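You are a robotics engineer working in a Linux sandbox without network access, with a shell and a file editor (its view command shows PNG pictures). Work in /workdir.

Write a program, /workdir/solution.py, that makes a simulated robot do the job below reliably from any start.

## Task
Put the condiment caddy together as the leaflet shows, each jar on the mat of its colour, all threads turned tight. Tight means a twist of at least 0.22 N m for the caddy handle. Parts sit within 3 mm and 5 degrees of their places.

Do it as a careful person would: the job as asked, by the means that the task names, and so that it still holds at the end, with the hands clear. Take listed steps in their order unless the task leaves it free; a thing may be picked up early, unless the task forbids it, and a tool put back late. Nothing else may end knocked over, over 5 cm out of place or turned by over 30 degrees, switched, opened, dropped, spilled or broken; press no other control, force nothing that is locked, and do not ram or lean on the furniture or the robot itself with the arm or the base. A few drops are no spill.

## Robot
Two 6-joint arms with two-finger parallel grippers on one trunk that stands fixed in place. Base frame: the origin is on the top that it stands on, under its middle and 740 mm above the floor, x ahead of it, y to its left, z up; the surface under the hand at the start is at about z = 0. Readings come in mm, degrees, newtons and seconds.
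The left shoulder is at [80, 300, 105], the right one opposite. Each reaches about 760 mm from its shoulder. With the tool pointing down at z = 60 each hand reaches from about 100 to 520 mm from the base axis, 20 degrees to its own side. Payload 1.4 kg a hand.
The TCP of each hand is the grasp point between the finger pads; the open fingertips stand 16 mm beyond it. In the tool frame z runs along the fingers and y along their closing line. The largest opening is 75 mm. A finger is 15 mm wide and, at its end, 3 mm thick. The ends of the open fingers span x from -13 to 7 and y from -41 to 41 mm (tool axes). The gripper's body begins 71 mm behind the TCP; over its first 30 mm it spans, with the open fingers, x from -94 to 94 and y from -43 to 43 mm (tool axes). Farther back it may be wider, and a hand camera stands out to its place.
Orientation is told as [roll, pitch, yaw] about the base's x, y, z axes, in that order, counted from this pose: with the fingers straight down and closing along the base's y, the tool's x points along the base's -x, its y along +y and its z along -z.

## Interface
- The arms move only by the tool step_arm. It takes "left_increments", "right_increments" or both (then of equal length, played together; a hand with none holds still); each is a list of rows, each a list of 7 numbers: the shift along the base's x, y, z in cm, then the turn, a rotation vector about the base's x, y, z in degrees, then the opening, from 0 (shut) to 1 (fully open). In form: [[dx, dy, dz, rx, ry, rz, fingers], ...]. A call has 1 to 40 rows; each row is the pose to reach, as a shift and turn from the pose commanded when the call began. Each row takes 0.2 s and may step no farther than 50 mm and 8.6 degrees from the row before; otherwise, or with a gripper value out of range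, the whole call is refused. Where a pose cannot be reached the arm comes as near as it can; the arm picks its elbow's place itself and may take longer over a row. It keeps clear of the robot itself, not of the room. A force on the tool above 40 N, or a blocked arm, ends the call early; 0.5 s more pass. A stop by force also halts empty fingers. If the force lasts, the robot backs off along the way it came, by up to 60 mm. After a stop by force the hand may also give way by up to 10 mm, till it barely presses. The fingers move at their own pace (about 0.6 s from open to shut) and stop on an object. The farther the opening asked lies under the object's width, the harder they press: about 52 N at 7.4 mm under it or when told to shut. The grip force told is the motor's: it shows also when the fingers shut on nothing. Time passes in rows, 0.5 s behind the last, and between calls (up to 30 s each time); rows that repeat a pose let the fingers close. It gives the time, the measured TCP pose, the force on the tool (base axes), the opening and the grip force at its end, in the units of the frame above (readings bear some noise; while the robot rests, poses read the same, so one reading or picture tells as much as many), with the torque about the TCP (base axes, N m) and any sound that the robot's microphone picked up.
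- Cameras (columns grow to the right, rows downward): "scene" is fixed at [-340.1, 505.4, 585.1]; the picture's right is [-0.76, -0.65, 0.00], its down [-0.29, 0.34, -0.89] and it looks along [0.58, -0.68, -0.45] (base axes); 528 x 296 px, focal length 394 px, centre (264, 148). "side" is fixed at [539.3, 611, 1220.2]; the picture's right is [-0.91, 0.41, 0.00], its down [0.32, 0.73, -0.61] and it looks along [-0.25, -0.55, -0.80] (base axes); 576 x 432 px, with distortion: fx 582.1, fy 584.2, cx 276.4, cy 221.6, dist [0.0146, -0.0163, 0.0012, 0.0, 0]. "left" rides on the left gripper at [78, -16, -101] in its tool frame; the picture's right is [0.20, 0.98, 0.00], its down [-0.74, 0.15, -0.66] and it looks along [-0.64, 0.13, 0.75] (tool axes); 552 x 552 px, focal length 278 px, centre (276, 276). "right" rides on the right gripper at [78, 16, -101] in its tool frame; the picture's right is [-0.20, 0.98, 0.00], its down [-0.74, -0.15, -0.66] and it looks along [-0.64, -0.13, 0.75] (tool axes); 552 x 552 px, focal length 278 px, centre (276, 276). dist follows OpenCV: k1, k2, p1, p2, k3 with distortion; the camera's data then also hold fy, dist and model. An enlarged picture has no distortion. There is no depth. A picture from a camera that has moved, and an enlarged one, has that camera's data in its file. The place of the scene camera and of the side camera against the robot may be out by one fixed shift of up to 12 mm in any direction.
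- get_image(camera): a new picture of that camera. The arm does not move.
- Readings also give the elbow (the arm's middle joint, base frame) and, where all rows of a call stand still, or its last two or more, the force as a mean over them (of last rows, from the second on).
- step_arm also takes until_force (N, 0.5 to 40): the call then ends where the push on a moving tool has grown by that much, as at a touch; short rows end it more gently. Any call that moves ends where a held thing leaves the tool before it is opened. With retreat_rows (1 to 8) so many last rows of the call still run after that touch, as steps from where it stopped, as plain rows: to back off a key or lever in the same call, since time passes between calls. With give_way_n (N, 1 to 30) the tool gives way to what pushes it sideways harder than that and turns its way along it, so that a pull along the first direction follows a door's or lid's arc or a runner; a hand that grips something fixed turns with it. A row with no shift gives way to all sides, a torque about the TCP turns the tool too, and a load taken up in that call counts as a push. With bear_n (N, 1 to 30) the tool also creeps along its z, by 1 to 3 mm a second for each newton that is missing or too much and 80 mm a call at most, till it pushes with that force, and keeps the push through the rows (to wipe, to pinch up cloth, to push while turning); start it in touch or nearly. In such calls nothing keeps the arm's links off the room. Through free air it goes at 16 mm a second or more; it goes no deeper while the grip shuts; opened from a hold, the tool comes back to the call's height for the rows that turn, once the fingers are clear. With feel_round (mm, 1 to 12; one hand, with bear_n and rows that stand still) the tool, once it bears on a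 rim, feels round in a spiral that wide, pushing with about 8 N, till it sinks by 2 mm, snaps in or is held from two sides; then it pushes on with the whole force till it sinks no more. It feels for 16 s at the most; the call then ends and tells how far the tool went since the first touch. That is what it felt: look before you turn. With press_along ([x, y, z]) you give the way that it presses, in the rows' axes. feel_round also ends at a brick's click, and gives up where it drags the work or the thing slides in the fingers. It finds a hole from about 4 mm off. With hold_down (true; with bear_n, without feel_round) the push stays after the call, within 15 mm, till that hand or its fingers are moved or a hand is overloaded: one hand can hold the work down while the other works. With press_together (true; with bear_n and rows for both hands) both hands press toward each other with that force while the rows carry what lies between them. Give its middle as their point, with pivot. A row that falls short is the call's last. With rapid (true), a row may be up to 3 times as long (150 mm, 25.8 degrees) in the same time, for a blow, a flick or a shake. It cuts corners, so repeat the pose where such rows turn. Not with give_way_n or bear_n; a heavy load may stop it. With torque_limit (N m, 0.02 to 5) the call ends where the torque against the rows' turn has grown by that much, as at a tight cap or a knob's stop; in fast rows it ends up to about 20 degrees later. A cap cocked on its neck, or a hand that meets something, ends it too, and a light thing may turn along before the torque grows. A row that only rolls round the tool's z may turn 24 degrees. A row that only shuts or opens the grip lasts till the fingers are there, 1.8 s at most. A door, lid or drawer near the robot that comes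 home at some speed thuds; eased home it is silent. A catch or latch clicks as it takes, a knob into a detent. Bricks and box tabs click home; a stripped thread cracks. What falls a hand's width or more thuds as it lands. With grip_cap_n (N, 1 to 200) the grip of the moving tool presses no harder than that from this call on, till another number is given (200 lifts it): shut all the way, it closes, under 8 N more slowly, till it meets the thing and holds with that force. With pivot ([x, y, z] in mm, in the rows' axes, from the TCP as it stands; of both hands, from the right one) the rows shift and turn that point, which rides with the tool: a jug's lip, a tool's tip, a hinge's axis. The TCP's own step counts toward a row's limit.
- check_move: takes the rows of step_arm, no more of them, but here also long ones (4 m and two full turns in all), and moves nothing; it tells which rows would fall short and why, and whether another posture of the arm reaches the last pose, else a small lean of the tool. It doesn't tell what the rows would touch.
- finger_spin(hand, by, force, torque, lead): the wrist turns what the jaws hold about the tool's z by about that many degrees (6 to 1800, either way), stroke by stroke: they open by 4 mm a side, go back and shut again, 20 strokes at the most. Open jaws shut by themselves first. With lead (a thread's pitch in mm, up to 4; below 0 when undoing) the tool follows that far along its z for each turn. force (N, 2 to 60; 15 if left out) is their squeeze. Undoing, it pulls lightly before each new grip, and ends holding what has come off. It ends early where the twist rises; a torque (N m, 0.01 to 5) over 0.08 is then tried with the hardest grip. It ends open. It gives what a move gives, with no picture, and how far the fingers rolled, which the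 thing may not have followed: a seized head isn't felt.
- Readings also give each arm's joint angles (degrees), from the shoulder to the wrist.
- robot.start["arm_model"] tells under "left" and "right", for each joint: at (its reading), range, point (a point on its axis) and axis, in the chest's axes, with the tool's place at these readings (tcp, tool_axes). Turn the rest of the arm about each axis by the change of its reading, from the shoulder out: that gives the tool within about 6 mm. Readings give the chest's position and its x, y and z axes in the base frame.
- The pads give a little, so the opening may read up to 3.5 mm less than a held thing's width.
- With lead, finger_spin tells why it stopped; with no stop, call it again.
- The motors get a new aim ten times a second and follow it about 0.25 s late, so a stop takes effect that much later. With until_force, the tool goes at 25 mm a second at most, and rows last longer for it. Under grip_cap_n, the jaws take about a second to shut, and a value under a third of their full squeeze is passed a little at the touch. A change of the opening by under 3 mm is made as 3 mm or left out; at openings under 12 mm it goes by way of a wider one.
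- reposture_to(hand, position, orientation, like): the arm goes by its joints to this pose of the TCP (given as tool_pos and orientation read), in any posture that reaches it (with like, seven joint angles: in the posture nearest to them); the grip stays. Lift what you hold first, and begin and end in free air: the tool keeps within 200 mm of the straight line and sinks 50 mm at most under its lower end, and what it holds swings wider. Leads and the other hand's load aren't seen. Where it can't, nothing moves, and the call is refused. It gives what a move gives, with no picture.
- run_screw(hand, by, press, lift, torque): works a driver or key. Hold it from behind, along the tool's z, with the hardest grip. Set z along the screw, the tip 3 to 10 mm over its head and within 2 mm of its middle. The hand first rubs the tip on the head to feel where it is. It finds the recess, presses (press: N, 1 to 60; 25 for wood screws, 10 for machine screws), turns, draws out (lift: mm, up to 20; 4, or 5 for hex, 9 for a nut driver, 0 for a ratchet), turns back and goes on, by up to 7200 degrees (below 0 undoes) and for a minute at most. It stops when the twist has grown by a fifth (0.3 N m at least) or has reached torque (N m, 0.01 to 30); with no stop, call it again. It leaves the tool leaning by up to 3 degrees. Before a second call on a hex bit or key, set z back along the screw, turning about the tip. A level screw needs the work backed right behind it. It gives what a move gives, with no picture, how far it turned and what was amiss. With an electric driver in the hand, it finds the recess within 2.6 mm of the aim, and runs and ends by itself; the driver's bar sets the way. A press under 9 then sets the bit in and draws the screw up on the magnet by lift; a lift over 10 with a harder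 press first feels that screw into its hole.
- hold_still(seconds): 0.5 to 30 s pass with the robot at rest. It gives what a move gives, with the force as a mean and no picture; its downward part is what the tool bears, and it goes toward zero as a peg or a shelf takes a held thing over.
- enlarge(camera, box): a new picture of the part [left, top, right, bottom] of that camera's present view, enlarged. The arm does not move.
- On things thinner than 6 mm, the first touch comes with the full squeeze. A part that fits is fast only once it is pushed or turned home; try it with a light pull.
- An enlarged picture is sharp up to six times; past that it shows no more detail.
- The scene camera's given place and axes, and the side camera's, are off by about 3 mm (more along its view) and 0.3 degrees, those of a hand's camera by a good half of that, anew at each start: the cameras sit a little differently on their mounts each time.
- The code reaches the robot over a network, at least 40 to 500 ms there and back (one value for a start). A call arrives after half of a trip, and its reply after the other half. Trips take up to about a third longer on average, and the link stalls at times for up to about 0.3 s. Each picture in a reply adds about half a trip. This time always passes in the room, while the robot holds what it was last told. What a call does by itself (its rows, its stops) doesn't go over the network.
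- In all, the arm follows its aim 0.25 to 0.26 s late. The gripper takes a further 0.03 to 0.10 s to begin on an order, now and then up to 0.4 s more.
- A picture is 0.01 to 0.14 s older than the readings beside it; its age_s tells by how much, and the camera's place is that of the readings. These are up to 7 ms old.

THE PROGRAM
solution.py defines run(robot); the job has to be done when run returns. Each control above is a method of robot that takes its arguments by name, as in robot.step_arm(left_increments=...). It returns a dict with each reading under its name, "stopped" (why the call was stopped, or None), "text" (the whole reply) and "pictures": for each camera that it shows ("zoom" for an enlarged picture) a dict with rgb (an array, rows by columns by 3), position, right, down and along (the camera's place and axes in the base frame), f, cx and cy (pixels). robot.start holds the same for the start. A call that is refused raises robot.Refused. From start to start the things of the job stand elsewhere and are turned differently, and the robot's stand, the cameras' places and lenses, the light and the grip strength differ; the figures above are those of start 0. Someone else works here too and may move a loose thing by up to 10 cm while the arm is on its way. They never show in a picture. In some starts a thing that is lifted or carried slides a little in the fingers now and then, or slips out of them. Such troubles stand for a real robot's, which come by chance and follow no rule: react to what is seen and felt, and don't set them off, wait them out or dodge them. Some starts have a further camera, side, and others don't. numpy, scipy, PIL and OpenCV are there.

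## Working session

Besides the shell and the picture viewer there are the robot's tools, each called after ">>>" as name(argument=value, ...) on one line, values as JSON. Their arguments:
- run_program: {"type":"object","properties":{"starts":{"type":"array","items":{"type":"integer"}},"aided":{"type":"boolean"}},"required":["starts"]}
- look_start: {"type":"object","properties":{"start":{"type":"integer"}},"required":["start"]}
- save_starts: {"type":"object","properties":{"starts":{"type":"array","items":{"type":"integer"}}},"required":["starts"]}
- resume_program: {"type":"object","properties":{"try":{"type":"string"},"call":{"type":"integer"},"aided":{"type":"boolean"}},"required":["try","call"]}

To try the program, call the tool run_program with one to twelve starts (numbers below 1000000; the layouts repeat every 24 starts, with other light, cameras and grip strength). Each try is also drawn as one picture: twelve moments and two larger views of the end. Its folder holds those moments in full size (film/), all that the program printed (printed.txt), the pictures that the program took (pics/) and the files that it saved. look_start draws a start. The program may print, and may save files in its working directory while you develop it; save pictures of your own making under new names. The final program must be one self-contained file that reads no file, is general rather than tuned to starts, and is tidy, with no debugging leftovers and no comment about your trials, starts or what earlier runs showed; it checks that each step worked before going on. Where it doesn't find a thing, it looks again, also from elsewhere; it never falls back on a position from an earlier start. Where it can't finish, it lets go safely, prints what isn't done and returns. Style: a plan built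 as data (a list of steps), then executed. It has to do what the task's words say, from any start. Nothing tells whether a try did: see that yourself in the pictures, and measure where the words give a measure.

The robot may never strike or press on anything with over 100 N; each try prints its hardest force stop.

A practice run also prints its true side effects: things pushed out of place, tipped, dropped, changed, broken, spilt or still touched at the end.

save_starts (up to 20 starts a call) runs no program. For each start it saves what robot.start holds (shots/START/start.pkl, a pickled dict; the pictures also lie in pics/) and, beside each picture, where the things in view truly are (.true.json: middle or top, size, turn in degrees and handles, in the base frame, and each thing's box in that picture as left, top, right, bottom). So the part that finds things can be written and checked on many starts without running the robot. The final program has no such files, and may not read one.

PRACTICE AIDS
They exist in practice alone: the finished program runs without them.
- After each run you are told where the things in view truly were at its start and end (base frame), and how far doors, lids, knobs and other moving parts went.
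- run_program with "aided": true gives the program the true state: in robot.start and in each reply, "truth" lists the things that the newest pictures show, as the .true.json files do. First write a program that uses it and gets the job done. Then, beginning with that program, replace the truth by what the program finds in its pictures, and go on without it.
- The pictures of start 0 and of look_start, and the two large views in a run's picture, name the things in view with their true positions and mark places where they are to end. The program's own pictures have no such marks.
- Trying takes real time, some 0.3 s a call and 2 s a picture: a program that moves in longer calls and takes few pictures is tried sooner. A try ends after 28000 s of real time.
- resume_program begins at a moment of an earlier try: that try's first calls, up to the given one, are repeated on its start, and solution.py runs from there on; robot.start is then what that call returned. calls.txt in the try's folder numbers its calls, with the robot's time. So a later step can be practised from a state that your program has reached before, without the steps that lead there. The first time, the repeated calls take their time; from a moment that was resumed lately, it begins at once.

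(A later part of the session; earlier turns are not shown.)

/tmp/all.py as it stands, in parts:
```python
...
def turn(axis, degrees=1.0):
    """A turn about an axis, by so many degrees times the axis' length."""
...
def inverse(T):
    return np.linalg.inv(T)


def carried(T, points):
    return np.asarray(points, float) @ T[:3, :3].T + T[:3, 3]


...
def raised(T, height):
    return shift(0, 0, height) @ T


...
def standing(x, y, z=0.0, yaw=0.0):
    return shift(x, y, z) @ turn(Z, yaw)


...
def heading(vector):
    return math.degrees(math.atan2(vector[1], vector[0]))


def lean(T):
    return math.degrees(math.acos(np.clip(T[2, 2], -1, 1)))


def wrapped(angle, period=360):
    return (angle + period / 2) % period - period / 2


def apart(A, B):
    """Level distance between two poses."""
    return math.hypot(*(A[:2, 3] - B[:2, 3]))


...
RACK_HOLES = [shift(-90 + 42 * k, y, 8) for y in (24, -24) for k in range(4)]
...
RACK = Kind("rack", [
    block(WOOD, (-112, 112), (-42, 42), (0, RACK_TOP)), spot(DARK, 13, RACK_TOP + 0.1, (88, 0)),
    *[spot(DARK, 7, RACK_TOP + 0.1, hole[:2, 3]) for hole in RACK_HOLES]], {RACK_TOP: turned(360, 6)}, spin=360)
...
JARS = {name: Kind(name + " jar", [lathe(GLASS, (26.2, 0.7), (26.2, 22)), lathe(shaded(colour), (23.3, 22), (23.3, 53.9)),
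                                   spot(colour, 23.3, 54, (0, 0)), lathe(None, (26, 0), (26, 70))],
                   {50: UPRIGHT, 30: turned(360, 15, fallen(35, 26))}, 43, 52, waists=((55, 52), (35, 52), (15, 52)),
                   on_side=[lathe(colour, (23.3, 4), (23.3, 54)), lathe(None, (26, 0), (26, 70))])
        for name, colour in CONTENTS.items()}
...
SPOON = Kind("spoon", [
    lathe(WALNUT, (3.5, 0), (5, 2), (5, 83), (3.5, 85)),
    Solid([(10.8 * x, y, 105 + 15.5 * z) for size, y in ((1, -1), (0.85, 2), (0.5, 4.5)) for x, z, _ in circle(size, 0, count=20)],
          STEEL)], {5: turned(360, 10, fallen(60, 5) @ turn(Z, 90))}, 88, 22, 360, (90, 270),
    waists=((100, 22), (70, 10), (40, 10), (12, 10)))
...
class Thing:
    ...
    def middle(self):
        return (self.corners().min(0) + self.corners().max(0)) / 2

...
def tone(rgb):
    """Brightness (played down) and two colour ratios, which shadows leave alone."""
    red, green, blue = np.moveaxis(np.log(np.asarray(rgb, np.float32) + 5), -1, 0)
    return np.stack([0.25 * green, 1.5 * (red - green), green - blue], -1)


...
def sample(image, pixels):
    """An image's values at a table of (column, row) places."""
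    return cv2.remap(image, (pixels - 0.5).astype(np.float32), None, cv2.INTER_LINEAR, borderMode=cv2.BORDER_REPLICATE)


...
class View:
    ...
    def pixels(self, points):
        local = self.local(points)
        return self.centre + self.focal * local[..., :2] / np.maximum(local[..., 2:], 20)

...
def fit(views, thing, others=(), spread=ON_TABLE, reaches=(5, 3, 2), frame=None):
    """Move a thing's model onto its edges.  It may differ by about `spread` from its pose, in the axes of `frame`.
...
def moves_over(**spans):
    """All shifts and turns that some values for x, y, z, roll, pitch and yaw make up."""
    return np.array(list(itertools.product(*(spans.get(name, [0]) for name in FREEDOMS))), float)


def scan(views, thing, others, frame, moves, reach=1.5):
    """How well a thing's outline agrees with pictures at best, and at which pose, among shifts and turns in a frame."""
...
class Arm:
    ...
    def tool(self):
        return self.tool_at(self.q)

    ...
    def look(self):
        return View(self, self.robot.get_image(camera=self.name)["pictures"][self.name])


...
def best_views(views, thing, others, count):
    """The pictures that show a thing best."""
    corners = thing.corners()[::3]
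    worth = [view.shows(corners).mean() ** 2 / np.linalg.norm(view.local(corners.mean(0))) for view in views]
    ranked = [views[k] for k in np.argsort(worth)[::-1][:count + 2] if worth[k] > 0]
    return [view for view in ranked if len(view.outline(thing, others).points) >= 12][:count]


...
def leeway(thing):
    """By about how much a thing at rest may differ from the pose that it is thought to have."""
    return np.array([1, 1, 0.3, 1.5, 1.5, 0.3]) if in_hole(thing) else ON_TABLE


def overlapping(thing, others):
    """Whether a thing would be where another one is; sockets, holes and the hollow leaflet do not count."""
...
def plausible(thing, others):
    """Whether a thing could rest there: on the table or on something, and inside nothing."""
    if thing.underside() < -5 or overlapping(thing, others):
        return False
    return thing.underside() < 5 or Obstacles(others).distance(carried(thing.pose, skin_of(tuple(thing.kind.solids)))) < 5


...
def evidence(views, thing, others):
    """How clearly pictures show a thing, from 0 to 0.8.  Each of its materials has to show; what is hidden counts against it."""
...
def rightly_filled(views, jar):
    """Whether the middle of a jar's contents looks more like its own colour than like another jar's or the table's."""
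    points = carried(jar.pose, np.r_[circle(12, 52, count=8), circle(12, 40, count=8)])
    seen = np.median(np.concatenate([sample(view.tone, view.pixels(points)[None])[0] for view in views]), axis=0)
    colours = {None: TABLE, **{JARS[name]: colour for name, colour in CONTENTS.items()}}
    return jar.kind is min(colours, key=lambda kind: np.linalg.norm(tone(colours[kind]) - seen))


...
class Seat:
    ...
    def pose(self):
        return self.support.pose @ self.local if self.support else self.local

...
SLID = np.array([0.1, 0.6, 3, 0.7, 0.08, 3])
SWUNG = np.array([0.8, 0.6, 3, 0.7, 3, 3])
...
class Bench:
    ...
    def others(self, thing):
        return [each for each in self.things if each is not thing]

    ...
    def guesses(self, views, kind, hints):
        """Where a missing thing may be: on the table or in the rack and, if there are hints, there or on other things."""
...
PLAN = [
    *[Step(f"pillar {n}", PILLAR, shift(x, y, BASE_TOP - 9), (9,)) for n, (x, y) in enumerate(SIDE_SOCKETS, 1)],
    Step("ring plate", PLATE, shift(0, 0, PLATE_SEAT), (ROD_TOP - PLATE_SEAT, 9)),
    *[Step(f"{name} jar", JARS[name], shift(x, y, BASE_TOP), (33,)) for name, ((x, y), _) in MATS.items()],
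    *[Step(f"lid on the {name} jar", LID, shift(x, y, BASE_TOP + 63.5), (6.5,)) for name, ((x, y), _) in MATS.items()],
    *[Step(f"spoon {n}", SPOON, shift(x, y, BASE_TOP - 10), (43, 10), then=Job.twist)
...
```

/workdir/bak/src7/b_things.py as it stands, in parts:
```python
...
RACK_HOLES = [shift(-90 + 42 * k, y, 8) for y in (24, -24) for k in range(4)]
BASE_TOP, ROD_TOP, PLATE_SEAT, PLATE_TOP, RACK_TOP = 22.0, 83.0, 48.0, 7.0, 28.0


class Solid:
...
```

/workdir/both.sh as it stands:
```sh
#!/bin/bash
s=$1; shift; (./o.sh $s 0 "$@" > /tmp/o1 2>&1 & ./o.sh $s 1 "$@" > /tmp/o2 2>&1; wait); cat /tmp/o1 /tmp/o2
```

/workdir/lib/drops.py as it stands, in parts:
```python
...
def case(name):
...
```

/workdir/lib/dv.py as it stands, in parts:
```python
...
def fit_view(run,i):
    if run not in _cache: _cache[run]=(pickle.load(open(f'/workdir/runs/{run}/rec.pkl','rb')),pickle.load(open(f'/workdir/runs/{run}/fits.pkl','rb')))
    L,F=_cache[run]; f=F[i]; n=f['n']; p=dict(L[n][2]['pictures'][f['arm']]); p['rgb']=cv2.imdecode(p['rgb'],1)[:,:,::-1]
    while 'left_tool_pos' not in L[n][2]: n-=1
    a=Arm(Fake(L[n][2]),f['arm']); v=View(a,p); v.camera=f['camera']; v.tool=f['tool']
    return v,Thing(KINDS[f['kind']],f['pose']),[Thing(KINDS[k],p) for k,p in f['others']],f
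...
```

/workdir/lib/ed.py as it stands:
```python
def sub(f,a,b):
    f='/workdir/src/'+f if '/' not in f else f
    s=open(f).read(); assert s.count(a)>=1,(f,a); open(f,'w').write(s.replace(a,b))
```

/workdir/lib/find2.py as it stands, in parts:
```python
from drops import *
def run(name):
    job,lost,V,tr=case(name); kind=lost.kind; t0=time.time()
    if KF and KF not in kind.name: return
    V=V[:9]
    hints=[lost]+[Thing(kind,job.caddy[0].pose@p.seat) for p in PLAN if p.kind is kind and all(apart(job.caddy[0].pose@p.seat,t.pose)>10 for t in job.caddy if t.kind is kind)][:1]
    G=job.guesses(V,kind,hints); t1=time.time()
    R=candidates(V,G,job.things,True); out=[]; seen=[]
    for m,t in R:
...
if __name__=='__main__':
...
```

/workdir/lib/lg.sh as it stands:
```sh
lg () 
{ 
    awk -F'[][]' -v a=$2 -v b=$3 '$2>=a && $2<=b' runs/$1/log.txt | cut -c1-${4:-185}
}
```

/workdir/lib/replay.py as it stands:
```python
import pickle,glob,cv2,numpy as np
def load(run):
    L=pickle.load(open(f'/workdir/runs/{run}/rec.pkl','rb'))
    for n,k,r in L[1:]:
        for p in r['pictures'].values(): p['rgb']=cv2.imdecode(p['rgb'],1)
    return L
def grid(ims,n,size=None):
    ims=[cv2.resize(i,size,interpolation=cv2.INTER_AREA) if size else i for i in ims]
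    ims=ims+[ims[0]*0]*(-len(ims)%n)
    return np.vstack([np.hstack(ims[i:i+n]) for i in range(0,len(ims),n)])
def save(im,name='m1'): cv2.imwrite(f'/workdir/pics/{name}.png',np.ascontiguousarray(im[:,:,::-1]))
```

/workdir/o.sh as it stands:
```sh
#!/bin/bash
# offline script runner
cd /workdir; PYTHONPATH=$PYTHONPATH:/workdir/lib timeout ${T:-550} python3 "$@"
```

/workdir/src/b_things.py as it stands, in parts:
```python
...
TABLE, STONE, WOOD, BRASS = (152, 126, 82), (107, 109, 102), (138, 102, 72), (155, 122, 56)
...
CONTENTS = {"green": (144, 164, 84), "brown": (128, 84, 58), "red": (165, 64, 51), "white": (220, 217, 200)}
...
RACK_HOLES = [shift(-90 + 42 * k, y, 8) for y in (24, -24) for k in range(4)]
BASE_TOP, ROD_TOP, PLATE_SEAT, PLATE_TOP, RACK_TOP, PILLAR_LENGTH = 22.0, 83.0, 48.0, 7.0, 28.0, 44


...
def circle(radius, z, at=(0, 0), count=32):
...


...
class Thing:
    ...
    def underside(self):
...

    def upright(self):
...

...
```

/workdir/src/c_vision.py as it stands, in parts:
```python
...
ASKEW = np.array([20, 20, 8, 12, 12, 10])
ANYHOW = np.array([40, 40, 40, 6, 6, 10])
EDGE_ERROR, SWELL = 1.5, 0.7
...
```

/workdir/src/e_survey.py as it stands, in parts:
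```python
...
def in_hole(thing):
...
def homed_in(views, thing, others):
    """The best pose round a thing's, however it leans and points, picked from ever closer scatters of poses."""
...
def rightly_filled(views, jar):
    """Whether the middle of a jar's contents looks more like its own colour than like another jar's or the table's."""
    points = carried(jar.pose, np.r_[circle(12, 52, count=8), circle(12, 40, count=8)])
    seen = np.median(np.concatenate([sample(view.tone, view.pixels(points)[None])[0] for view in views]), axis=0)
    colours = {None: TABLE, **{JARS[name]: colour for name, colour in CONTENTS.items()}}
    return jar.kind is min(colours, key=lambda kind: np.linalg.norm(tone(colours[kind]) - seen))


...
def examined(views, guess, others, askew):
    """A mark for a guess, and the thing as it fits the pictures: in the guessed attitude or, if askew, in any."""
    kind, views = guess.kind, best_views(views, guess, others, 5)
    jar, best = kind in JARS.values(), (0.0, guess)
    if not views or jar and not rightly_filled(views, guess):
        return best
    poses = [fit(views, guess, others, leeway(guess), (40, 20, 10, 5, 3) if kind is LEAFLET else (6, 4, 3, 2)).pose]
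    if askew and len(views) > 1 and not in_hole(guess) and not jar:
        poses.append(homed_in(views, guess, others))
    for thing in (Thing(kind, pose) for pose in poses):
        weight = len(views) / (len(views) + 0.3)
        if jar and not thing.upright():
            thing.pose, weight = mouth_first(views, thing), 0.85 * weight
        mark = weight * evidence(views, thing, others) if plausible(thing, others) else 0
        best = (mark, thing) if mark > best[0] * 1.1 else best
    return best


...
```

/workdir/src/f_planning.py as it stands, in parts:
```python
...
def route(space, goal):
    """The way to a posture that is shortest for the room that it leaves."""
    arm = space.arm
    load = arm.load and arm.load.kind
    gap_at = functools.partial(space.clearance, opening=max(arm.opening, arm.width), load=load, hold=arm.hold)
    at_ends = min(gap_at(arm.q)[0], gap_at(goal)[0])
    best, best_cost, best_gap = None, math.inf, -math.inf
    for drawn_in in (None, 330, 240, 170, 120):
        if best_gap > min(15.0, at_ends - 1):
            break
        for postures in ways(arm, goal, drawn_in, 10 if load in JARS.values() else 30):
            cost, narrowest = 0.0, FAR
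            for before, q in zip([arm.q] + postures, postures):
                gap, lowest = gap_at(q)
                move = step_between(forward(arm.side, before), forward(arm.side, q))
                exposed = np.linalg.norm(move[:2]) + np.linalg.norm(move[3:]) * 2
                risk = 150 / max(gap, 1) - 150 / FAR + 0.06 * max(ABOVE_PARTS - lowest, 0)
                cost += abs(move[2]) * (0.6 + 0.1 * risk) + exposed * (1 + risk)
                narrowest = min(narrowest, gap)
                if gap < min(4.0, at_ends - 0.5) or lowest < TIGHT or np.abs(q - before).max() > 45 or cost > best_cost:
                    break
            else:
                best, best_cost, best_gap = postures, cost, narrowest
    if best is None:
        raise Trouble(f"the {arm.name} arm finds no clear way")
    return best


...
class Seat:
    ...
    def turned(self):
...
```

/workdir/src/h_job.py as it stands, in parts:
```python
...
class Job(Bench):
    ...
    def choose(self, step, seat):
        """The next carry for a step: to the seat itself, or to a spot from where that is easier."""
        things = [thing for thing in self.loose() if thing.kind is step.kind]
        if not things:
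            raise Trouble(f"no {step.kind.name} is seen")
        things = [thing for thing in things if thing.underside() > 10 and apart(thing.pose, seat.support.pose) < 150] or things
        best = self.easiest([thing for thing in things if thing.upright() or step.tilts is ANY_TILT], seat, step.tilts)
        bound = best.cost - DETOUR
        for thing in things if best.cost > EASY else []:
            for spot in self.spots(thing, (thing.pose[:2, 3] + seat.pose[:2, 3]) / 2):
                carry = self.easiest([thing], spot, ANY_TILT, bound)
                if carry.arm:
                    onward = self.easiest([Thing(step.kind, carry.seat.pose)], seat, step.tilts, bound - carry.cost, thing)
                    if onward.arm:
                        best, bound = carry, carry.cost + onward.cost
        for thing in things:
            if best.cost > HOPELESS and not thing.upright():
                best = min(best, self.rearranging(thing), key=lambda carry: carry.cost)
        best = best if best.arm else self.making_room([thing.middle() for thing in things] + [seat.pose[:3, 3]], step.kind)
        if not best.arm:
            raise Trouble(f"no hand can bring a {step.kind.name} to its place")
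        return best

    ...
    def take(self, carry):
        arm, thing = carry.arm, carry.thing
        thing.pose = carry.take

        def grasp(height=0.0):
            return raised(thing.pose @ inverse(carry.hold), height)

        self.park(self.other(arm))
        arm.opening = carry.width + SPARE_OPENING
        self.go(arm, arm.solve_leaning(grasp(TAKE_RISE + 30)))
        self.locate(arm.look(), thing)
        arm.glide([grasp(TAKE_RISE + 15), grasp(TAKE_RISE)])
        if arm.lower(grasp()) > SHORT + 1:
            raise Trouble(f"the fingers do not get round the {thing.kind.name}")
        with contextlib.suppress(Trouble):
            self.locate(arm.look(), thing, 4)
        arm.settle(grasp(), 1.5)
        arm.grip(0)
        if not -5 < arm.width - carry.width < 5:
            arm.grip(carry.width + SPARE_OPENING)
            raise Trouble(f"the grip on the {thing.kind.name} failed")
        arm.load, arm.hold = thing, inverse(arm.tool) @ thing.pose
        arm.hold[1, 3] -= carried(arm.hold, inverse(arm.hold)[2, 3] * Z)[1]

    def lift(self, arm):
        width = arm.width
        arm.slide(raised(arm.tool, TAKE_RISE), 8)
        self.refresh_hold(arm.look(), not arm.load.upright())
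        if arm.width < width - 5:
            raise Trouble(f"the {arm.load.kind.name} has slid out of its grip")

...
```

View /workdir/pics/m1.png

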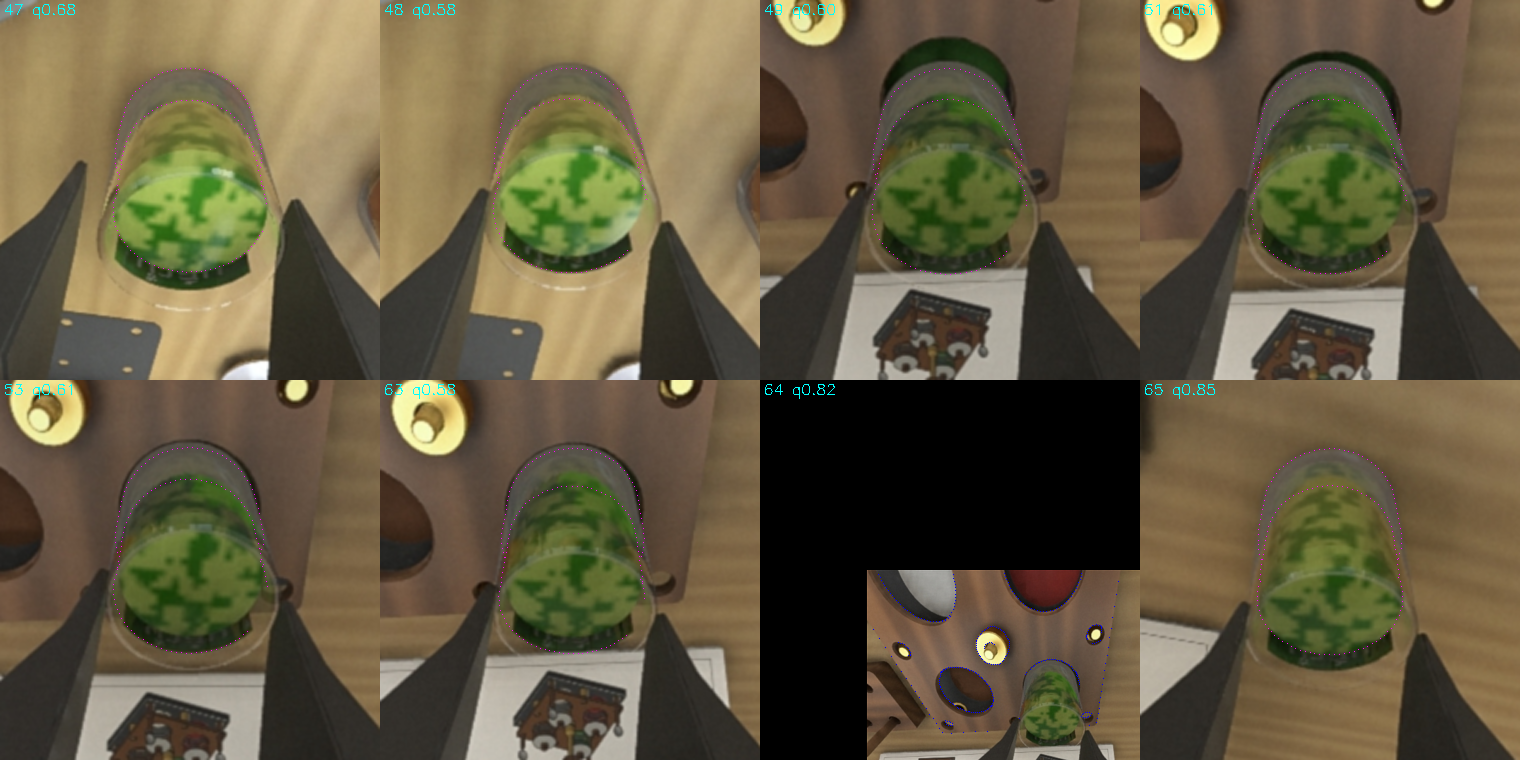

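```bash
cd /workdir; cat > /tmp/a.py <<'E'
from dv import *
for i in (48,49,51,53,63):
    v,t,o,f=fit_view('030_start74',i); tool=f['tool']; fr=standing(*tool[:3,3],heading(tool[:3,1])-90)
    t0=Thing(t.kind,f['prior']); out=[]
    for z in range(6,-31,-3):
        r=fit([v],Thing(t.kind,raised(t0.pose,z)),o,SLID,(3,2),fr); out.append('%.0f:%.2f'%(r.pose[2,3]-t0.pose[2,3],r.quality))
    print(i,*out)
    print('   scan',*['%d:%.2f'%(z,scan([v],t0,o,fr,moves_over(z=[z]))[0]) for z in range(0,-31,-2)])
E
./o.sh /tmp/a.py; grep -h "held.*taken" runs/029*/log.txt runs/030*/log.txt | grep -v "plate\|handle" | cut -c1-150 | awk -F'moved' '{split($2,a,/[][ ]+/); if (a[4]<-3 || a[4]>3) print}' | head -40
```

```text
48 9:0.27 3:0.25 -3:0.27 -7:0.29 -11:0.35 -14:0.58 -14:0.59 -15:0.59 -15:0.59 -23:0.64 -23:0.64 -23:0.64 -24:0.61
   scan 0:0.17 -2:0.16 -4:0.16 -6:0.18 -8:0.20 -10:0.21 -12:0.26 -14:0.35 -16:0.36 -18:0.21 -20:0.23 -22:0.28 -24:0.23 -26:0.21 -28:0.15 -30:0.10
49 4:0.36 -1:0.59 -1:0.60 -1:0.60 -9:0.67 -10:0.69 -10:0.69 -10:0.70 -11:0.67 -20:0.29 -23:0.29 -26:0.28 -27:0.27
   scan 0:0.34 -2:0.39 -4:0.29 -6:0.30 -8:0.41 -10:0.40 -12:0.35 -14:0.26 -16:0.21 -18:0.19 -20:0.19 -22:0.19 -24:0.18 -26:0.16 -28:0.09 -30:0.03
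51 3:0.38 -0:0.59 -0:0.60 -1:0.57 -9:0.65 -9:0.65 -9:0.67 -9:0.65 -15:0.31 -20:0.28 -25:0.26 -26:0.26 -29:0.27
   scan 0:0.37 -2:0.37 -4:0.24 -6:0.32 -8:0.41 -10:0.36 -12:0.28 -14:0.15 -16:0.08 -18:0.07 -20:0.08 -22:0.10 -24:0.10 -26:0.09 -28:0.05 -30:0.03
53 6:0.31 -1:0.58 -1:0.57 -1:0.58 -9:0.64 -10:0.68 -10:0.65 -10:0.61 -15:0.37 -21:0.30 -26:0.26 -27:0.29 -28:0.32
   scan 0:0.34 -2:0.36 -4:0.23 -6:0.22 -8:0.31 -10:0.26 -12:0.19 -14:0.12 -16:0.10 -18:0.11 -20:0.13 -22:0.14 -24:0.16 -26:0.17 -28:0.13 -30:0.11
63 5:0.34 -1:0.51 -1:0.53 -2:0.54 -10:0.65 -10:0.63 -10:0.62 -12:0.53 -14:0.49 -21:0.32 -24:0.34 -26:0.29 -27:0.24
   scan 0:0.25 -2:0.29 -4:0.21 -6:0.18 -8:0.31 -10:0.30 -12:0.22 -14:0.17 -16:0.15 -18:0.15 -20:0.12 -22:0.12 -24:0.10 -26:0.07 -28:0.05 -30:0.03
[320]   fit#86 white jar held q0.57 moved [-0.1 -0.  -4.3 -0.1  2.3  0. ] at [423.9 -18.1  53.8] err [1.2 1.6 0.7] tilt 2 | taken
[370]   fit#83 lid held q1.00 moved [-0.  -0.7 -3.2 -0.2  0.  -0. ] at [360.1 198.5 113.9] err [ 1.8 -0.3 -2.3] tilt 2 | taken
[141]   fit#30 pillar held q0.65 moved [-0.   0.2  9.5  0.  -0.  -0. ] at [ 232.3 -111.1   55.6] err [-1.3  1.3  6.6] tilt 4 | taken
[316]   fit#96 lid held q0.93 moved [ 0.   0.8  3.3  0.3 -0.  -0. ] at [ 193.6 -633.6   32. ] err [ 4.6 -1.6  4. ] tilt 0 | taken
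[168]   fit#35 pillar held q1.00 moved [ -0.   -0.1 -24.9   0.1   0.    0. ] at [150.9 -90.5  -1.1] err [ 0.9  1.4 -1.1] tilt 2 | taken
[179]   fit#48 green jar held q0.58 moved [ -0.   -0.4 -14.6  -0.4   0.    0. ] at [ 82.8 -84.1  10.7]  | taken
[240]   fit#65 green jar held q0.85 moved [-0.   0.2 -9.9 -0.6  0.   0. ] at [419.  329.9  12.3]  | taken
[194]   fit#49 green jar held q0.65 moved [-0.  -0.2 -7.1  0.2  0.  -0. ] at [168.2 -28.   69.5]  | taken
[317]   fit#46 white jar held q0.84 moved [ -0.   -0.5 -19.   -0.3   0.   -0. ] at [420.4 -60.4   1.9] err [ 3.1  0.7 -2.1] tilt 0 | taken
[754]   fit#152 lid held q1.00 moved [-0.  -0.5 -7.  -0.2  0.  -0. ] at [208.2  31.3  18.3] err [ 0.3 -0.6 -0.8] tilt 1 | taken
```

```bash
cd /workdir; . lib/lg.sh; lg 030_start75 447 462 150; echo; lg 030_start73 452 464 150; echo; lg 030_start74 512 524 150; echo; lg 030_start77 481 496 150
```

```text
[447]     r 2 rows  at [154.9  94.4 173.6] miss [-0.1 -0.9  1.1 -0.1  0.  -0.1] F [ 0.4  0.1 -0.2] T [ 1. -1. -1.] w0.0 
[447] DROPPED spoon from [153.   98.6  67.8] rel base [80. 83.] w0
[447] LANDED condiment spoon [152.0, 102.0, 72.0] rel [83. 84. 70.] tilt 5
[447] SNAP dropped t=926
[447] TROUBLE dropped
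[448]     r 5 rows  at [155.7  94.  213.9] miss [ 0.8 -0.3  0.4  0.1 -0.3 -0. ] F [-0.8 -1.8 -1.8] T [4. 3. 2.] w0.0 
[449]     r 29 rows  at [ 105.3 -694.7  243.2] miss [ 0.7 -1.1 -0.5  0.  -0.2 -0.1] F [ 1.2 -6.   4.4] T [ 5. -5.  6.] w0.0 
[450]     l 23 rows  at [ 88.2 105.1 204.5] miss [-3.1  1.8 -5.4 -0.2  0.4 -0.2] F [ 0.4 -0.1  1.2] T [ 1.  2. -7.] w0.0 
[452]     l 15 rows  at [108.  193.7 208. ] miss [-1.5 -0.6  2.4 -0.2 -0.6  0.4] F [ 0.7 -0.1  2.1] T [1. 2. 3.] w0.0 
[454]     l 16 rows  at [170.6 194.9 209.7] miss [ 0.7 -0.4 -0.2 -0.1 -0.8 -0.1] F [ 0.6  0.5 -1.6] T [ 1.  5. -1.] w0.0 
[456]     l 6 rows  at [113.9 101.9 190.1] miss [ 0.1 -0.7 -2.1  0.2  1.1 -0.3] F [ 1.1 -0.1  0.5] T [ 0. -1. -8.] w0.0 
[457] shown ring plate [220.7   4.   50.2] 0.72
[457] cand spoon 4 v 33 g 33s
[457] stock 4 views; missing ['spoon'] gone []
[457] TROUBLE the left arm finds no clear way
[458]     r 5 rows  at [ 103.8 -692.9  285.3] miss [-1.5  1.8  2.1 -0.3 -0.2 -0.1] F [ 1.  -5.9  5. ] T [ 6. -2. -7.] w0.0 
[459]     r 4 rows  at [ 103.9 -689.4  243.1] miss [-0.7  4.1 -0.6  0.3  0.2 -0.1] F [-1.2 -1.2  1.8] T [ 2. -4.  0.] w0.0 
[460]     l 29 rows  at [ 90.3 105.5 211.9] miss [-1.1  2.2  2.   0.5  0.8 -0.1] F [ 1.7 -1.4  3.2] T [ 3.  4. -3.] w0.0 
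[462]     l 15 rows  at [110.8 193.8 205.2] miss [ 1.3 -0.5 -0.4 -0.  -0.4  0.1] F [ 1.  -1.2  0.1] T [-3. -1.  6.] w0.0 

[452] cand spoon 11 v 2 g 2s 0.29[ 399 -220   69] l4
[453]     r 17 rows  at [  91.5 -705.2  247.4] miss [-0.7 -4.4  0.8 -0.7 -0.1 -0.2] F [ 0.9  3.8 -2.6] T [-1.  0. -6.] w0.0 
[454]     l 23 rows  at [415.1  21.3 172.8] miss [-3.5 -0.8 -1.1  0.2  0.2 -0.4] F [0.2 0.4 0.2] T [ 0.  2. -5.] w0.0 
[456]     l 12 rows  at [420.2  39.8 171.5] miss [ 1.  -1.1  0.4 -0.4  0.5  0.1] F [ 3.4 -3.4  1.2] T [3. 2. 2.] w0.0 
[458]     l 12 rows  at [437.4  48.1 174.2] miss [0.5 0.7 0.2 0.1 0.3 0.1] F [ 5.5 -5.1  4. ] T [7. 3. 1.] w0.0 
[459] cand spoon 11 v 1 g 2s
[459] stock 8 views; missing ['spoon'] gone []
[459] TROUBLE the left arm finds no clear way
[460]     r 5 rows  at [  93.1 -706.2  287.4] miss [ 1.5 -1.   0.   0.1 -0.1  0.2] F [-1.6  4.9 -5.1] T [-5.  2.  4.] w0.0 
[461]     l 28 rows  at [100.8 705.3 250. ] miss [-2.2 -0.4 -0.4 -0.   0.5  0.1] F [1.  2.7 1.5] T [-3.  0. -1.] w0.0 
[462]     r 28 rows  at [ 365.5 -284.7  220.9] miss [-2.5  1.2 -0.3  0.4  1.  -0.2] F [ 2.7 -0.8  1.8] T [0. 2. 4.] w0.0 
[464]     r 15 rows  at [ 315.9 -241.6  214.8] miss [ 1.   0.1  0.6 -0.1  0.5  0.3] F [1.2 0.8 1.9] T [-1.  5.  4.] w0.0 

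[512] cand brown jar 23 v 1 g 1s
[512] stock 20 views; missing ['brown jar'] gone []
[512] TROUBLE no brown jar is seen
[513]     l 25 rows  at [289.1  86.5 222.3] miss [ 0.5 -1.4  1.1 -0.  -0.2 -0.3] F [-2.5  2.1 -2.4] T [ 0. -3. -7.] w0.0 
[515]     l 15 rows  at [284.3 157.9 213.6] miss [ 1.2  1.  -0.6 -0.3 -0.2  0.7] F [ 0.5  0.3 -0.6] T [-2. -3.  6.] w0.0 
[517]     l 15 rows  at [348.  180.5 221.8] miss [-0.1 -0.2  0.5  0.3  0.4 -0.1] F [ 0.1 -0.2  0.8] T [3. 3. 6.] w0.0 
[519]     l 6 rows  at [276.5 119.5 218. ] miss [-1.1  0.8  0.2  0.3  0.1 -0.6] F [ 1.7 -1.8  2.9] T [0. 6. 4.] w0.0 
[520] shown ring plate [315.6 154.5  48.4] 0.87
[520] cand brown jar 4 v 31 g 5s
[520] stock 4 views; missing ['brown jar'] gone []
[520] TROUBLE the left arm finds no clear way
[521]     l 29 rows  at [289.2  87.1 222. ] miss [ 0.7 -0.9  0.7 -1.  -0.2 -0.2] F [ 3.  -1.9  3.2] T [ 3.  3. -4.] w0.0 
[523]     l 15 rows  at [283.6 157.1 214.4] miss [ 0.7  0.1  0.2 -0.4  0.4 -0.2] F [-0.5  1.  -0.6] T [-5. -1.  1.] w0.0 

[481]   fit#73 green jar  q0.96 moved [ 3.2 -1.1 -0.6 -0.   0.   0.3] at [408.   57.3  25.6] 
[481] CARRY green jar  l 9.6 [408.  57.] [419.  91. -35.  -0.] [599.   5.  55.   0.] 
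[482]     r 30 rows  at [  84.4 -715.9  245.3] miss [ 0.9 -1.2  1.8 -0.2 -0.3 -0.3] F [-1.1  5.3 -5.6] T [-3. -2.  6.] w65.2 
[483]     l 22 rows  at [428.  111.5  85.9] miss [-5.5  0.3 -0.7  0.2 -0.  -0.2] F [ 0.  -0.7  1.4] T [ 2.  2. -1.] w65.0 
[484]   fit#74 green jar  q0.82 moved [-1.5  1.8 -0.3 -0.   0.  -0.3] at [406.5  59.2  25.4] 
[485]     l 5 rows  at [434.9 111.9  56.4] miss [ 2.6 -0.9  0.1  0.1  0.1 -0. ] F [ 0.1 -0.4  1.3] T [2. 4. 3.] w65.0 
[486]     l 8 rows {'until_force': 12.0} at [433.3 112.6  27.2] miss [ 1.  -0.3 -1.1 -0.2  0.1 -0.1] F [ 0.6 -0.3  0.1] T [ 7.  2. -5.] w65.0 
[487]   fit#75 green jar  q0.94 moved [-0.7  0.3 -0.9 -0.1  0.  -0.1] at [405.8  59.5  24.4] 
[488]     l 2 rows  at [431.  113.1  25.8] miss [-0.8 -0.  -1.4 -0.   0.5 -0.1] F [ 1.7  0.1 -0.7] T [-2.  0. -3.] w65.0 
[489]     l 2 rows  at [430.4 112.9  25.1] miss [-0.6 -0.2 -0.7  0.  -0.2  0.2] F [ 2.3  0.2 -0.6] T [-3.  1.  1.] w51.4 
[490]     l 6 rows  at [430.5 114.9  47.9] miss [ 0.2  2.  -5.3  0.4  0.2 -0.1] F [-1.2 -0.3 -2.7] T [-3. -5.  0.] w51.4 
[491]   fit#76 green jar held q0.94 moved [-0.8 -0.1 -0.5 -0.   0.1  1. ] at [405.4  60.9  46.5]  | taken
[491] TROUBLE the left arm finds no clear way
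[492]     l 5 rows  at [430.8 114.9  59.9] miss [ 0.3 -0.   0.   0.1  0.  -0.1] F [-0.7  0.8 -2.8] T [-3. -4.  0.] w51.4 
[493]     l 5 rows  at [432.3 115.4 100.1] miss [ 1.5  0.5  0.2 -0.  -0.1 -0. ] F [-1.1 -0.4 -2.4] T [-1. -5.  3.] w51.4 
[494]     l 22 rows  at [398.   64.3  82.6] miss [-7.8  2.1 -0.9  1.6  2.6 -0.8] F [ 1.5 -0.2  0.7] T [ 5. 10. -3.] w51.4 
[495]   fit#77 green jar held q0.44 moved [ 0.  -0.1 -0.1  0.   0.  -0. ] at [396.5  65.2  22.9]  | STEADY [-0. -0. -0. -0.  0. -0.] 
[496]     l 5 rows  at [406.3  63.3  65.5] miss [ 0.4  1.  -2.1  0.1  0.2 -0.4] F [-1.1 -1.  -1.3] T [-1.  6.  2.] w51.4 
```

```bash
cd /workdir; cp -r src bak/src9; cat > /tmp/e.py <<'E'
from ed import sub
sub('src/e_survey.py','''    if askew and len(views) > 1 and not in_hole(guess) and not jar:
        poses.append(homed_in(views, guess, others))
''','''    if askew and in_hole(guess):
        poses += [fit(views, Thing(kind, guess.pose @ T), others, SPUN, (6, 4, 3, 2)).pose for T in turned(360, 30)]
    elif askew and len(views) > 1 and not jar:
        poses.append(homed_in(views, guess, others))
''')
sub('src/c_vision.py','''ANYHOW = ''','''SPUN = np.array([1, 1, 0.3, 4, 4, 10])
ANYHOW = ''')
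sub('src/f_planning.py','''    for drawn_in in (None, 330, 240, 170, 120):
        if best_gap > min(15.0, at_ends - 1):
            break
        for postures in ways(arm, goal, drawn_in, 10 if load in JARS.values() else 30):
''','''    families = [ways(arm, goal, drawn_in, 10 if load in JARS.values() else 30) for drawn_in in (None, 330, 240, 170, 120)]
    for family in [*families, [list(np.linspace(arm.q, goal, 25)[1:])]]:
        if best_gap > min(15.0, at_ends - 1):
            break
        for postures in family:
''')
E
cat lib/ed.py; ./o.sh /tmp/e.py; cat > lib/spun.py <<'E'
from drops import *
for name in ['030_start72_1010','030_start74_783','030_start75_447','030_start77_821','030_start79_948','030_start80_644','030_start80_696','030_start83_595','030_start73_1226'][int(sys.argv[1])::2]:
    job,lost,V,tr=case(name); t0=time.time()
    if tr is None: print(name,'no truth'); continue
    holes=[r.pose@h for r in job.things if r.kind is RACK for h in RACK_HOLES]+[job.caddy[0].pose@p.seat for p in PLAN if p.kind is SPOON]
    g=Thing(SPOON,min(holes,key=lambda T:np.linalg.norm(T[:2,3]-tr['centre'][:2])))
    for k in (4,8,11):
        m,t=examined(V[:k],g,job.things,True)
        print(name,k,'%.2f'%m,'err',t.middle()-tr['centre'],'lean %.0f/%d'%(lean(t.pose),tr['tilt']),'yaw err %.0f'%wrapped(heading(t.pose[:3,0])-tr['yaw']),'(guess %.0f)'%wrapped(heading(g.pose[:3,0])-tr['yaw']),'%.0fs'%(time.time()-t0),flush=True)
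E
./both.sh lib/spun.py
```

```text
def sub(f,a,b):
    f='/workdir/src/'+f if '/' not in f else f
    s=open(f).read(); assert s.count(a)>=1,(f,a); open(f,'w').write(s.replace(a,b))
030_start72_1010 4 0.54 err [ 1.9 -0.4 -0.4] lean 7/8 yaw err 14 (guess -105) 6s
030_start72_1010 8 0.54 err [ 1.9 -0.4 -0.4] lean 7/8 yaw err 14 (guess -105) 12s
030_start72_1010 11 0.45 err [ 1.1  1.4 -0.1] lean 5/8 yaw err -13 (guess -105) 19s
030_start75_447 4 0.46 err [-2.1  0.3  2. ] lean 2/5 yaw err -176 (guess 58) 6s
030_start75_447 8 0.39 err [-2.7 -0.5  1.9] lean 2/5 yaw err -172 (guess 58) 13s
030_start75_447 11 0.43 err [-3.2 -1.1  1.9] lean 3/5 yaw err -177 (guess 58) 21s
030_start79_948 4 0.53 err [-1.6 -1.9  1.1] lean 3/4 yaw err -173 (guess 43) 6s
030_start79_948 8 0.51 err [-1.6 -0.4  1.1] lean 3/4 yaw err 7 (guess 43) 14s
030_start79_948 11 0.51 err [-1.6 -0.4  1.1] lean 3/4 yaw err 7 (guess 43) 23s
030_start80_696 4 0.53 err [-4.1  4.9 -1.4] lean 3/4 yaw err -6 (guess 124) 7s
030_start80_696 8 0.47 err [-4.   0.4 -1.3] lean 3/4 yaw err -169 (guess 124) 15s
030_start80_696 11 0.47 err [-4.   0.4 -1.3] lean 3/4 yaw err -169 (guess 124) 22s
030_start73_1226 4 0.62 err [-0.9 -0.5 -0.1] lean 0/0 yaw err -0 (guess -0) 6s
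030_start73_1226 8 0.64 err [-1.2 -0.6 -0.1] lean 1/0 yaw err -0 (guess -0) 12s
030_start73_1226 11 0.59 err [-1.2 -1.  -0.1] lean 0/0 yaw err -0 (guess -0) 19s
030_start74_783 4 0.61 err [-0.1 -2.  -1.6] lean 5/7 yaw err -4 (guess -4) 6s
030_start74_783 8 0.61 err [ 0.7 -2.7 -1.6] lean 5/7 yaw err -4 (guess -4) 13s
030_start74_783 11 0.61 err [ 0.7 -2.7 -1.6] lean 5/7 yaw err -4 (guess -4) 20s
030_start77_821 4 0.21 err [  3.4  -2.8 -53.7] lean 1/3 yaw err -176 (guess 92) 6s
030_start77_821 8 0.07 err [  4.8  -2.1 -53.7] lean 1/3 yaw err -117 (guess 92) 15s
030_start77_821 11 0.09 err [  3.3  -2.4 -53.7] lean 0/3 yaw err -112 (guess 92) 22s
030_start80_644 4 0.54 err [ 0.7  0.  -2.5] lean 6/5 yaw err 0 (guess 1) 6s
030_start80_644 8 0.56 err [-0.5 -0.2 -2.3] lean 4/5 yaw err 0 (guess 1) 15s
030_start80_644 11 0.56 err [-0.5 -0.2 -2.3] lean 4/5 yaw err 0 (guess 1) 25s
030_start83_595 4 0.43 err [ 0.1 -1.8 -0.3] lean 1/0 yaw err 161 (guess 134) 7s
030_start83_595 8 0.48 err [ 0.  -1.4 -0.4] lean 1/0 yaw err 166 (guess 134) 17s
030_start83_595 11 0.48 err [ 0.  -1.4 -0.4] lean 1/0 yaw err 166 (guess 134) 26s
```

```bash
cd /workdir; cat > /tmp/e.py <<'E'
from ed import sub
sub('src/h_job.py','''        if not -5 < arm.width - carry.width < 5:
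            arm.grip''','''        if thing.kind is SPOON and carry.width == SPOON.width and abs(arm.width - BOWL_DEPTH) < 2:
            self.note_flat_bowl(carry)
        elif not -5 < arm.width - carry.width < 5:
            arm.grip''')
sub('src/h_job.py','''    def lift(self, arm):
''','''    def note_flat_bowl(self, carry):
        """A spoon's bowl has turned flat between the pads: see which way, and turn its seat to match."""
        views, spoon = [carry.arm.look()], carry.thing
        quarter = max((turn(Z, 90), turn(Z, -90)),
                      key=lambda T: fit(views, Thing(SPOON, spoon.pose @ T), self.others(spoon), SWUNG).quality)
        spoon.pose, carry.seat.local = spoon.pose @ quarter, carry.seat.local @ quarter

    def lift(self, arm):
''')
sub('src/b_things.py','''BASE_TOP, ROD_TOP, PLATE_SEAT, PLATE_TOP, RACK_TOP, PILLAR_LENGTH = 22.0, 83.0, 48.0, 7.0, 28.0, 44
''','''BASE_TOP, ROD_TOP, PLATE_SEAT, PLATE_TOP, RACK_TOP = 22.0, 83.0, 48.0, 7.0, 28.0
PILLAR_LENGTH, BOWL_DEPTH = 44, 5.5
''')
sub('src/h_job.py','''        things = [thing for thing in things if thing.underside() > 10 and apart(thing.pose, seat.support.pose) < 150] or things
''','''        onto_base = inverse(seat.support.pose)
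        things = [thing for thing in things if np.abs(carried(onto_base, thing.middle())[:2]).max() < 100] or things
''')
sub('src/e_survey.py','''    """Whether the middle of a jar's contents looks more like its own colour than like another jar's or the table's."""
    points = carried(jar.pose, np.r_[circle(12, 52, count=8), circle(12, 40, count=8)])
    seen = np.median(np.concatenate([sample(view.tone, view.pixels(points)[None])[0] for view in views]), axis=0)
    colours = {None: TABLE, **{JARS[name]: colour for name, colour in CONTENTS.items()}}
    return jar.kind is min(colours, key=lambda kind: np.linalg.norm(tone(colours[kind]) - seen))
''','''    """Whether more of a jar's contents shows its own colour than another jar's or the table's."""
    heights = (40, 52) if jar.upright() else (15, 29, 43)
    points = carried(jar.pose, np.concatenate([circle(16, z, count=12) for z in heights]))
    seen = np.concatenate([sample(view.tone, view.pixels(points)[None])[0] for view in views])
    votes = np.linalg.norm(seen[:, None] - tone([*CONTENTS.values(), TABLE]), axis=2).argmin(1)
    return np.bincount(votes).argmax() == list(JARS.values()).index(jar.kind)
''')
E
./o.sh /tmp/e.py; cat lib/stock.py; ./both.sh lib/find2.py jar 026 030
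```

```text
from dv import *
def get(run):
    sn=pickle.load(open(f'/workdir/runs/{run}/snaps.pkl','rb')); arms,V,L=views_new(run,min(sn)); return (V[:32] if run[:3]!='029' else V[:20]+[v for v in V[20:] if base_in(v,snap_things(run)[0].pose)][:12]),snap_things(run)
RUNS=['025_start0','026_start25','026_start26','026_start27','025_start4','025_start5','025_start6','029_start55','025_start8','029_start57','025_start10','025_start11']
st=pickle.load(open('/workdir/shots/0/start.pkl','rb'))
for run in RUNS[int(sys.argv[1])::2]:
    V,T=get(run); j=Job(Fake(st)); j.things=[T[0]]; j.caddy=[T[0]]; t0=time.time(); out=[]
    j.things=[t for t in T if t.kind not in JARS.values() and t.kind is not PILLAR]
    for kind in JARS.values():
        R=candidates(V,j.guesses(V,kind,()),j.things); line=[]; R0=list(R)
        for _ in range(STOCK[kind]):
            for m,t,_ in j.add_best(R):
                ok=any(o.kind is kind and np.linalg.norm(o.middle()-t.middle())<(40 if kind is LEAFLET else 8) for o in T)
                line.append('%02d%s'%(m*100,'' if ok else '?')); R0=[p for p in R0 if np.linalg.norm(p[1].middle()-t.middle())>5]
        out.append(kind.name[:3]+' '+' '.join(line)+(' MISSING' if j.missing(kind) else '')+('(%02d)'%(R0[0][0]*100) if R0 else ''))
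    print(run,'%.0fs'%(time.time()-t0),'|'.join(out),flush=True)
start24_185 green None 5 v 3+11s f0.46[ 274 -221   58]l0
start24_251 red j (0, [253.0, -410.0, 35.0]) 5 v 2+13s T0.48[ 253 -410   36]l0
start28_248 green None 5 v 2+11s f0.44[380 -68  58]l0
start28_352 red j (0, [234.0, -304.0, 35.0]) 8 v 4+10s T0.48[ 234 -304   36]l0
start33_224 green None 5 v 3+10s f0.44[187 262  57]l0
start33_293 red j (0, [190.0, 177.0, 57.0]) 5 v 2+10s T0.42[189 175  59]l0
start72_251 green None 7 v 3+14s f0.46[ 275 -223   57]l0 f0.42[ 274 -223   87]l0 f0.33[ 274 -224   93]l0
start72_605 white (0, [389.0, -285.0, 92.0]) 9 v 3+18s
start73_209 green None 9 v 4+14s f0.28[ 365 -161   48]l90
start73_697 red j (0, [401.0, -108.0, 57.0]) 7 v 3+10s T0.54[ 402 -108   57]l0
start74_299 brown (180, [409.0, 457.0, 35.0]) 9 v 4+10s f0.30[418 463  36]l0 f0.26[420 464  26]l89
start77_394 green None 9 v 4+6s
start79_577 white (0, [251.0, -269.0, 57.0]) 9 v 4+23s T0.50[ 251 -269   57]l0
start80_343 brown (90, [269.0, 181.0, 26.0]) 9 v 4+11s T0.51[271 183  26]l89
start83_345 red j (0, [465.0, -506.0, 35.0]) 9 v 4+14s T0.58[ 465 -507   35]l0
start24_220 brown (0, [361.0, -220.0, 57.0]) 5 v 2+8s T0.43[ 361 -220   57]l0 f0.37[ 361 -219   86]l0
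start28_280 brown (90, [356.0, 345.0, 26.0]) 9 v 3+14s T0.54[356 347  26]l89 T0.48[354 342  26]l89 f0.25[358 354  26]l90
start28_403 white (0, [300.0, -167.0, 57.0]) 5 v 2+16s T0.44[ 300 -167   58]l0
start33_258 brown (0, [277.0, 264.0, 57.0]) 5 v 2+13s T0.46[277 262  58]l0 f0.27[273 267  86]l0
start33_324 white (0, [479.0, 169.0, 35.0]) 8 v 4+20s T0.63[480 170  37]l0 T0.40[475 170  36]l0
start34_231 green None 8 v 3+12s f0.61[ 238 -638   37]l0
start72_304 red j (90, [127.0, -476.0, 26.0]) 9 v 4+9s T0.58[ 127 -475   26]l89 f0.31[ 125 -483   26]l90
start73_647 brown (0, [309.0, 15.0, 92.0]) 7 v 3+7s T0.61[312  11  91]l0 f0.28[318   3  82]l89
start73_734 white (0, [283.0, 180.0, 35.0]) 9 v 3+18s T0.68[284 180  35]l0 f0.30[288 185  26]l90 f0.26[294 180  27]l90
start74_644 red j (0, [274.0, 137.0, 92.0]) 7 v 3+14s T0.52[275 137  92]l0
start75_263 red j (0, [432.0, -84.0, 35.0]) 9 v 4+15s T0.60[432 -84  35]l0 f0.44[439 -84  35]l0
start77_313 white (2, [419.0, -30.0, 89.0]) 9 v 4+20s f0.60[420 -61  37]l0 f0.40[ 524 -266   26]l89 f0.31[ 522 -231   26]l90
start77_558 brown (0, [102.0, 43.0, 35.0]) 9 v 4+11s T0.56[103  42  36]l0
start79_290 red j (90, [223.0, -475.0, 26.0]) 9 v 4+4s
start83_287 brown (0, [243.0, 84.0, 35.0]) 9 v 4+7s T0.49[244  84  35]l0
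start83_402 white (0, [298.0, -233.0, 57.0]) 7 v 3+21s T0.45[ 299 -233   58]l0 f0.39[ 523 -123   26]l90 f0.36[ 523 -133   26]l90
```

```bash
cd /workdir; cat > /tmp/a.py <<'E'
from drops import *
for name,sets in (('030_start79_290',(slice(0,8),slice(8,28))),('030_start72_605',(slice(0,4),slice(0,13),slice(13,33)))):
    job,lost,V,tr=case(name); print(name,len(V),tr['centre'])
    if '72' in name: job.things=[t for t in job.things if t.kind is not JARS['red']]
    for sl in sets:
        W=V[sl]; G=job.guesses(W,lost.kind,[lost])
        near=[g for g in G if np.linalg.norm(g.middle()[:2]-tr['centre'][:2])<30]
        print(' views',sl,len(G),'guesses')
        for g in near:
            vs=best_views(W,g,job.things,5)
            m,t=examined(W,g,job.things,True)
            p=Thing(g.kind,fit(vs,g,job.things,leeway(g),(6,4,3,2)).pose) if vs else g
            print('   ',g.middle(),'l%d'%lean(g.pose),'overl',overlapping(g,job.things),len(vs),'filled',vs and rightly_filled(vs,g),'mark %.2f'%m,p.middle(),'plaus',plausible(p,job.things),'ev %.2f'%evidence(vs,p,job.things))
E
./o.sh /tmp/a.py
```

```text
030_start79_290 28 [223.0, -475.0, 26.0]
 views slice(0, 8, None) 31 guesses
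    [ 229. -467.   35.] l0 overl False 5 filled False mark 0.00 [ 226.4 -465.3   35.3] plaus True ev 0.15
    [ 250. -479.   35.] l0 overl False 3 filled False mark 0.00 [ 248.3 -476.4   34.8] plaus True ev 0.10
    [ 217. -446.   35.] l0 overl False 5 filled False mark 0.00 [ 219.9 -448.7   35. ] plaus True ev 0.05
    [ 205. -470.   35.] l0 overl False 5 filled False mark 0.00 [ 211.  -474.5   34.7] plaus True ev 0.13
    [ 232. -470.   26.] l90 overl False 5 filled False mark 0.00 [ 230.1 -477.4   26.6] plaus True ev 0.37
    [ 226. -497.   26.] l90 overl False 4 filled False mark 0.00 [ 226.9 -490.5   26. ] plaus True ev 0.21
    [ 205. -476.   26.] l90 overl False 5 filled False mark 0.00 [ 210.8 -476.    25.9] plaus True ev 0.10
    [ 223. -455.   57.] l0 overl False 5 filled False mark 0.00 [ 224.8 -457.    57. ] plaus False ev 0.10
    [ 235. -476.   57.] l0 overl False 5 filled False mark 0.00 [ 233.7 -480.4   57.1] plaus False ev 0.11
    [ 229. -461.   48.] l90 overl False 5 filled False mark 0.00 [ 225.7 -470.1   47.9] plaus False ev 0.30
    [ 232. -488.   48.] l90 overl False 4 filled False mark 0.00 [ 226.9 -483.8   48.3] plaus False ev 0.28
    [ 223. -488.   90.] l0 overl False 3 filled False mark 0.00 [ 221.3 -490.5   89.7] plaus False ev 0.12
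    [ 232. -464.   81.] l90 overl False 5 filled False mark 0.00 [ 233.2 -464.3   81.1] plaus False ev 0.11
    [ 238. -491.   81.] l90 overl False 3 filled False mark 0.00 [ 237.5 -491.7   81. ] plaus False ev 0.04
 views slice(8, 28, None) 31 guesses
    [ 229. -479.   35.] l0 overl False 5 filled False mark 0.00 [ 224.4 -478.5   34.7] plaus True ev 0.22
    [ 232. -503.   35.] l0 overl False 5 filled False mark 0.00 [ 226.  -502.5   35.3] plaus True ev 0.11
    [ 208. -491.   35.] l0 overl False 5 filled False mark 0.00 [ 211.4 -486.8   34.9] plaus True ev 0.09
    [ 220. -476.   26.] l90 overl False 5 filled False mark 0.00 [ 220.5 -476.2   24.9] plaus True ev 0.68
    [ 247. -479.   26.] l90 overl False 5 filled False mark 0.00 [ 241.5 -476.3   24.9] plaus True ev 0.33
    [ 229. -503.   26.] l90 overl False 5 filled False mark 0.00 [ 225.1 -504.6   25.6] plaus True ev 0.15
    [ 235. -452.   26.] l90 overl False 5 filled False mark 0.00 [ 227.5 -461.9   26.2] plaus True ev 0.20
    [ 202. -455.   26.] l90 overl False 5 filled False mark 0.00 [ 208.1 -463.5   26.2] plaus True ev 0.12
    [ 232. -482.   57.] l0 overl False 5 filled False mark 0.00 [ 233.3 -481.1   56.6] plaus False ev 0.18
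    [ 211. -494.   57.] l0 overl False 5 filled False mark 0.00 [ 213.8 -493.7   56.9] plaus False ev 0.10
    [ 223. -479.   48.] l90 overl False 5 filled False mark 0.00 [ 226.1 -478.6   47.7] plaus False ev 0.28
    [ 250. -482.   48.] l90 overl False 5 filled False mark 0.00 [ 240.4 -478.8   47.8] plaus False ev 0.29
    [ 241. -485.   90.] l0 overl False 5 filled False mark 0.00 [ 246.1 -483.6   89.8] plaus False ev 0.13
    [ 223. -503.   90.] l0 overl False 5 filled False mark 0.00 [ 218.  -502.6   89.9] plaus False ev 0.06
    [ 235. -482.   81.] l90 overl False 5 filled False mark 0.00 [ 240.4 -482.2   80.9] plaus False ev 0.17
    [ 217. -503.   81.] l90 overl False 5 filled False mark 0.00 [ 217.8 -503.9   81.1] plaus False ev 0.11
030_start72_605 36 [389.0, -285.0, 92.0]
 views slice(0, 4, None) 31 guesses
    [ 385. -287.   57.] l0 overl False 4 filled True mark 0.21 [ 390.  -282.8   57. ] plaus True ev 0.23
 views slice(0, 13, None) 31 guesses
    [ 388. -281.   57.] l0 overl False 5 filled True mark 0.19 [ 390.1 -282.7   57. ] plaus True ev 0.20
 views slice(13, 33, None) 31 guesses
    [ 388. -269.   57.] l0 overl False 4 filled True mark 0.24 [ 385.9 -273.9   57.2] plaus True ev 0.26
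    [ 397. -299.   57.] l0 overl False 5 filled True mark 0.23 [ 394.6 -298.1   57.2] plaus True ev 0.24
    [ 388. -266.   81.] l90 overl False 5 filled True mark 0.23 [ 384.5 -266.    80.8] plaus True ev 0.29
    [ 385. -293.   81.] l90 overl False 5 filled True mark 0.19 [ 384.7 -295.8   81.3] plaus True ev 0.24
```

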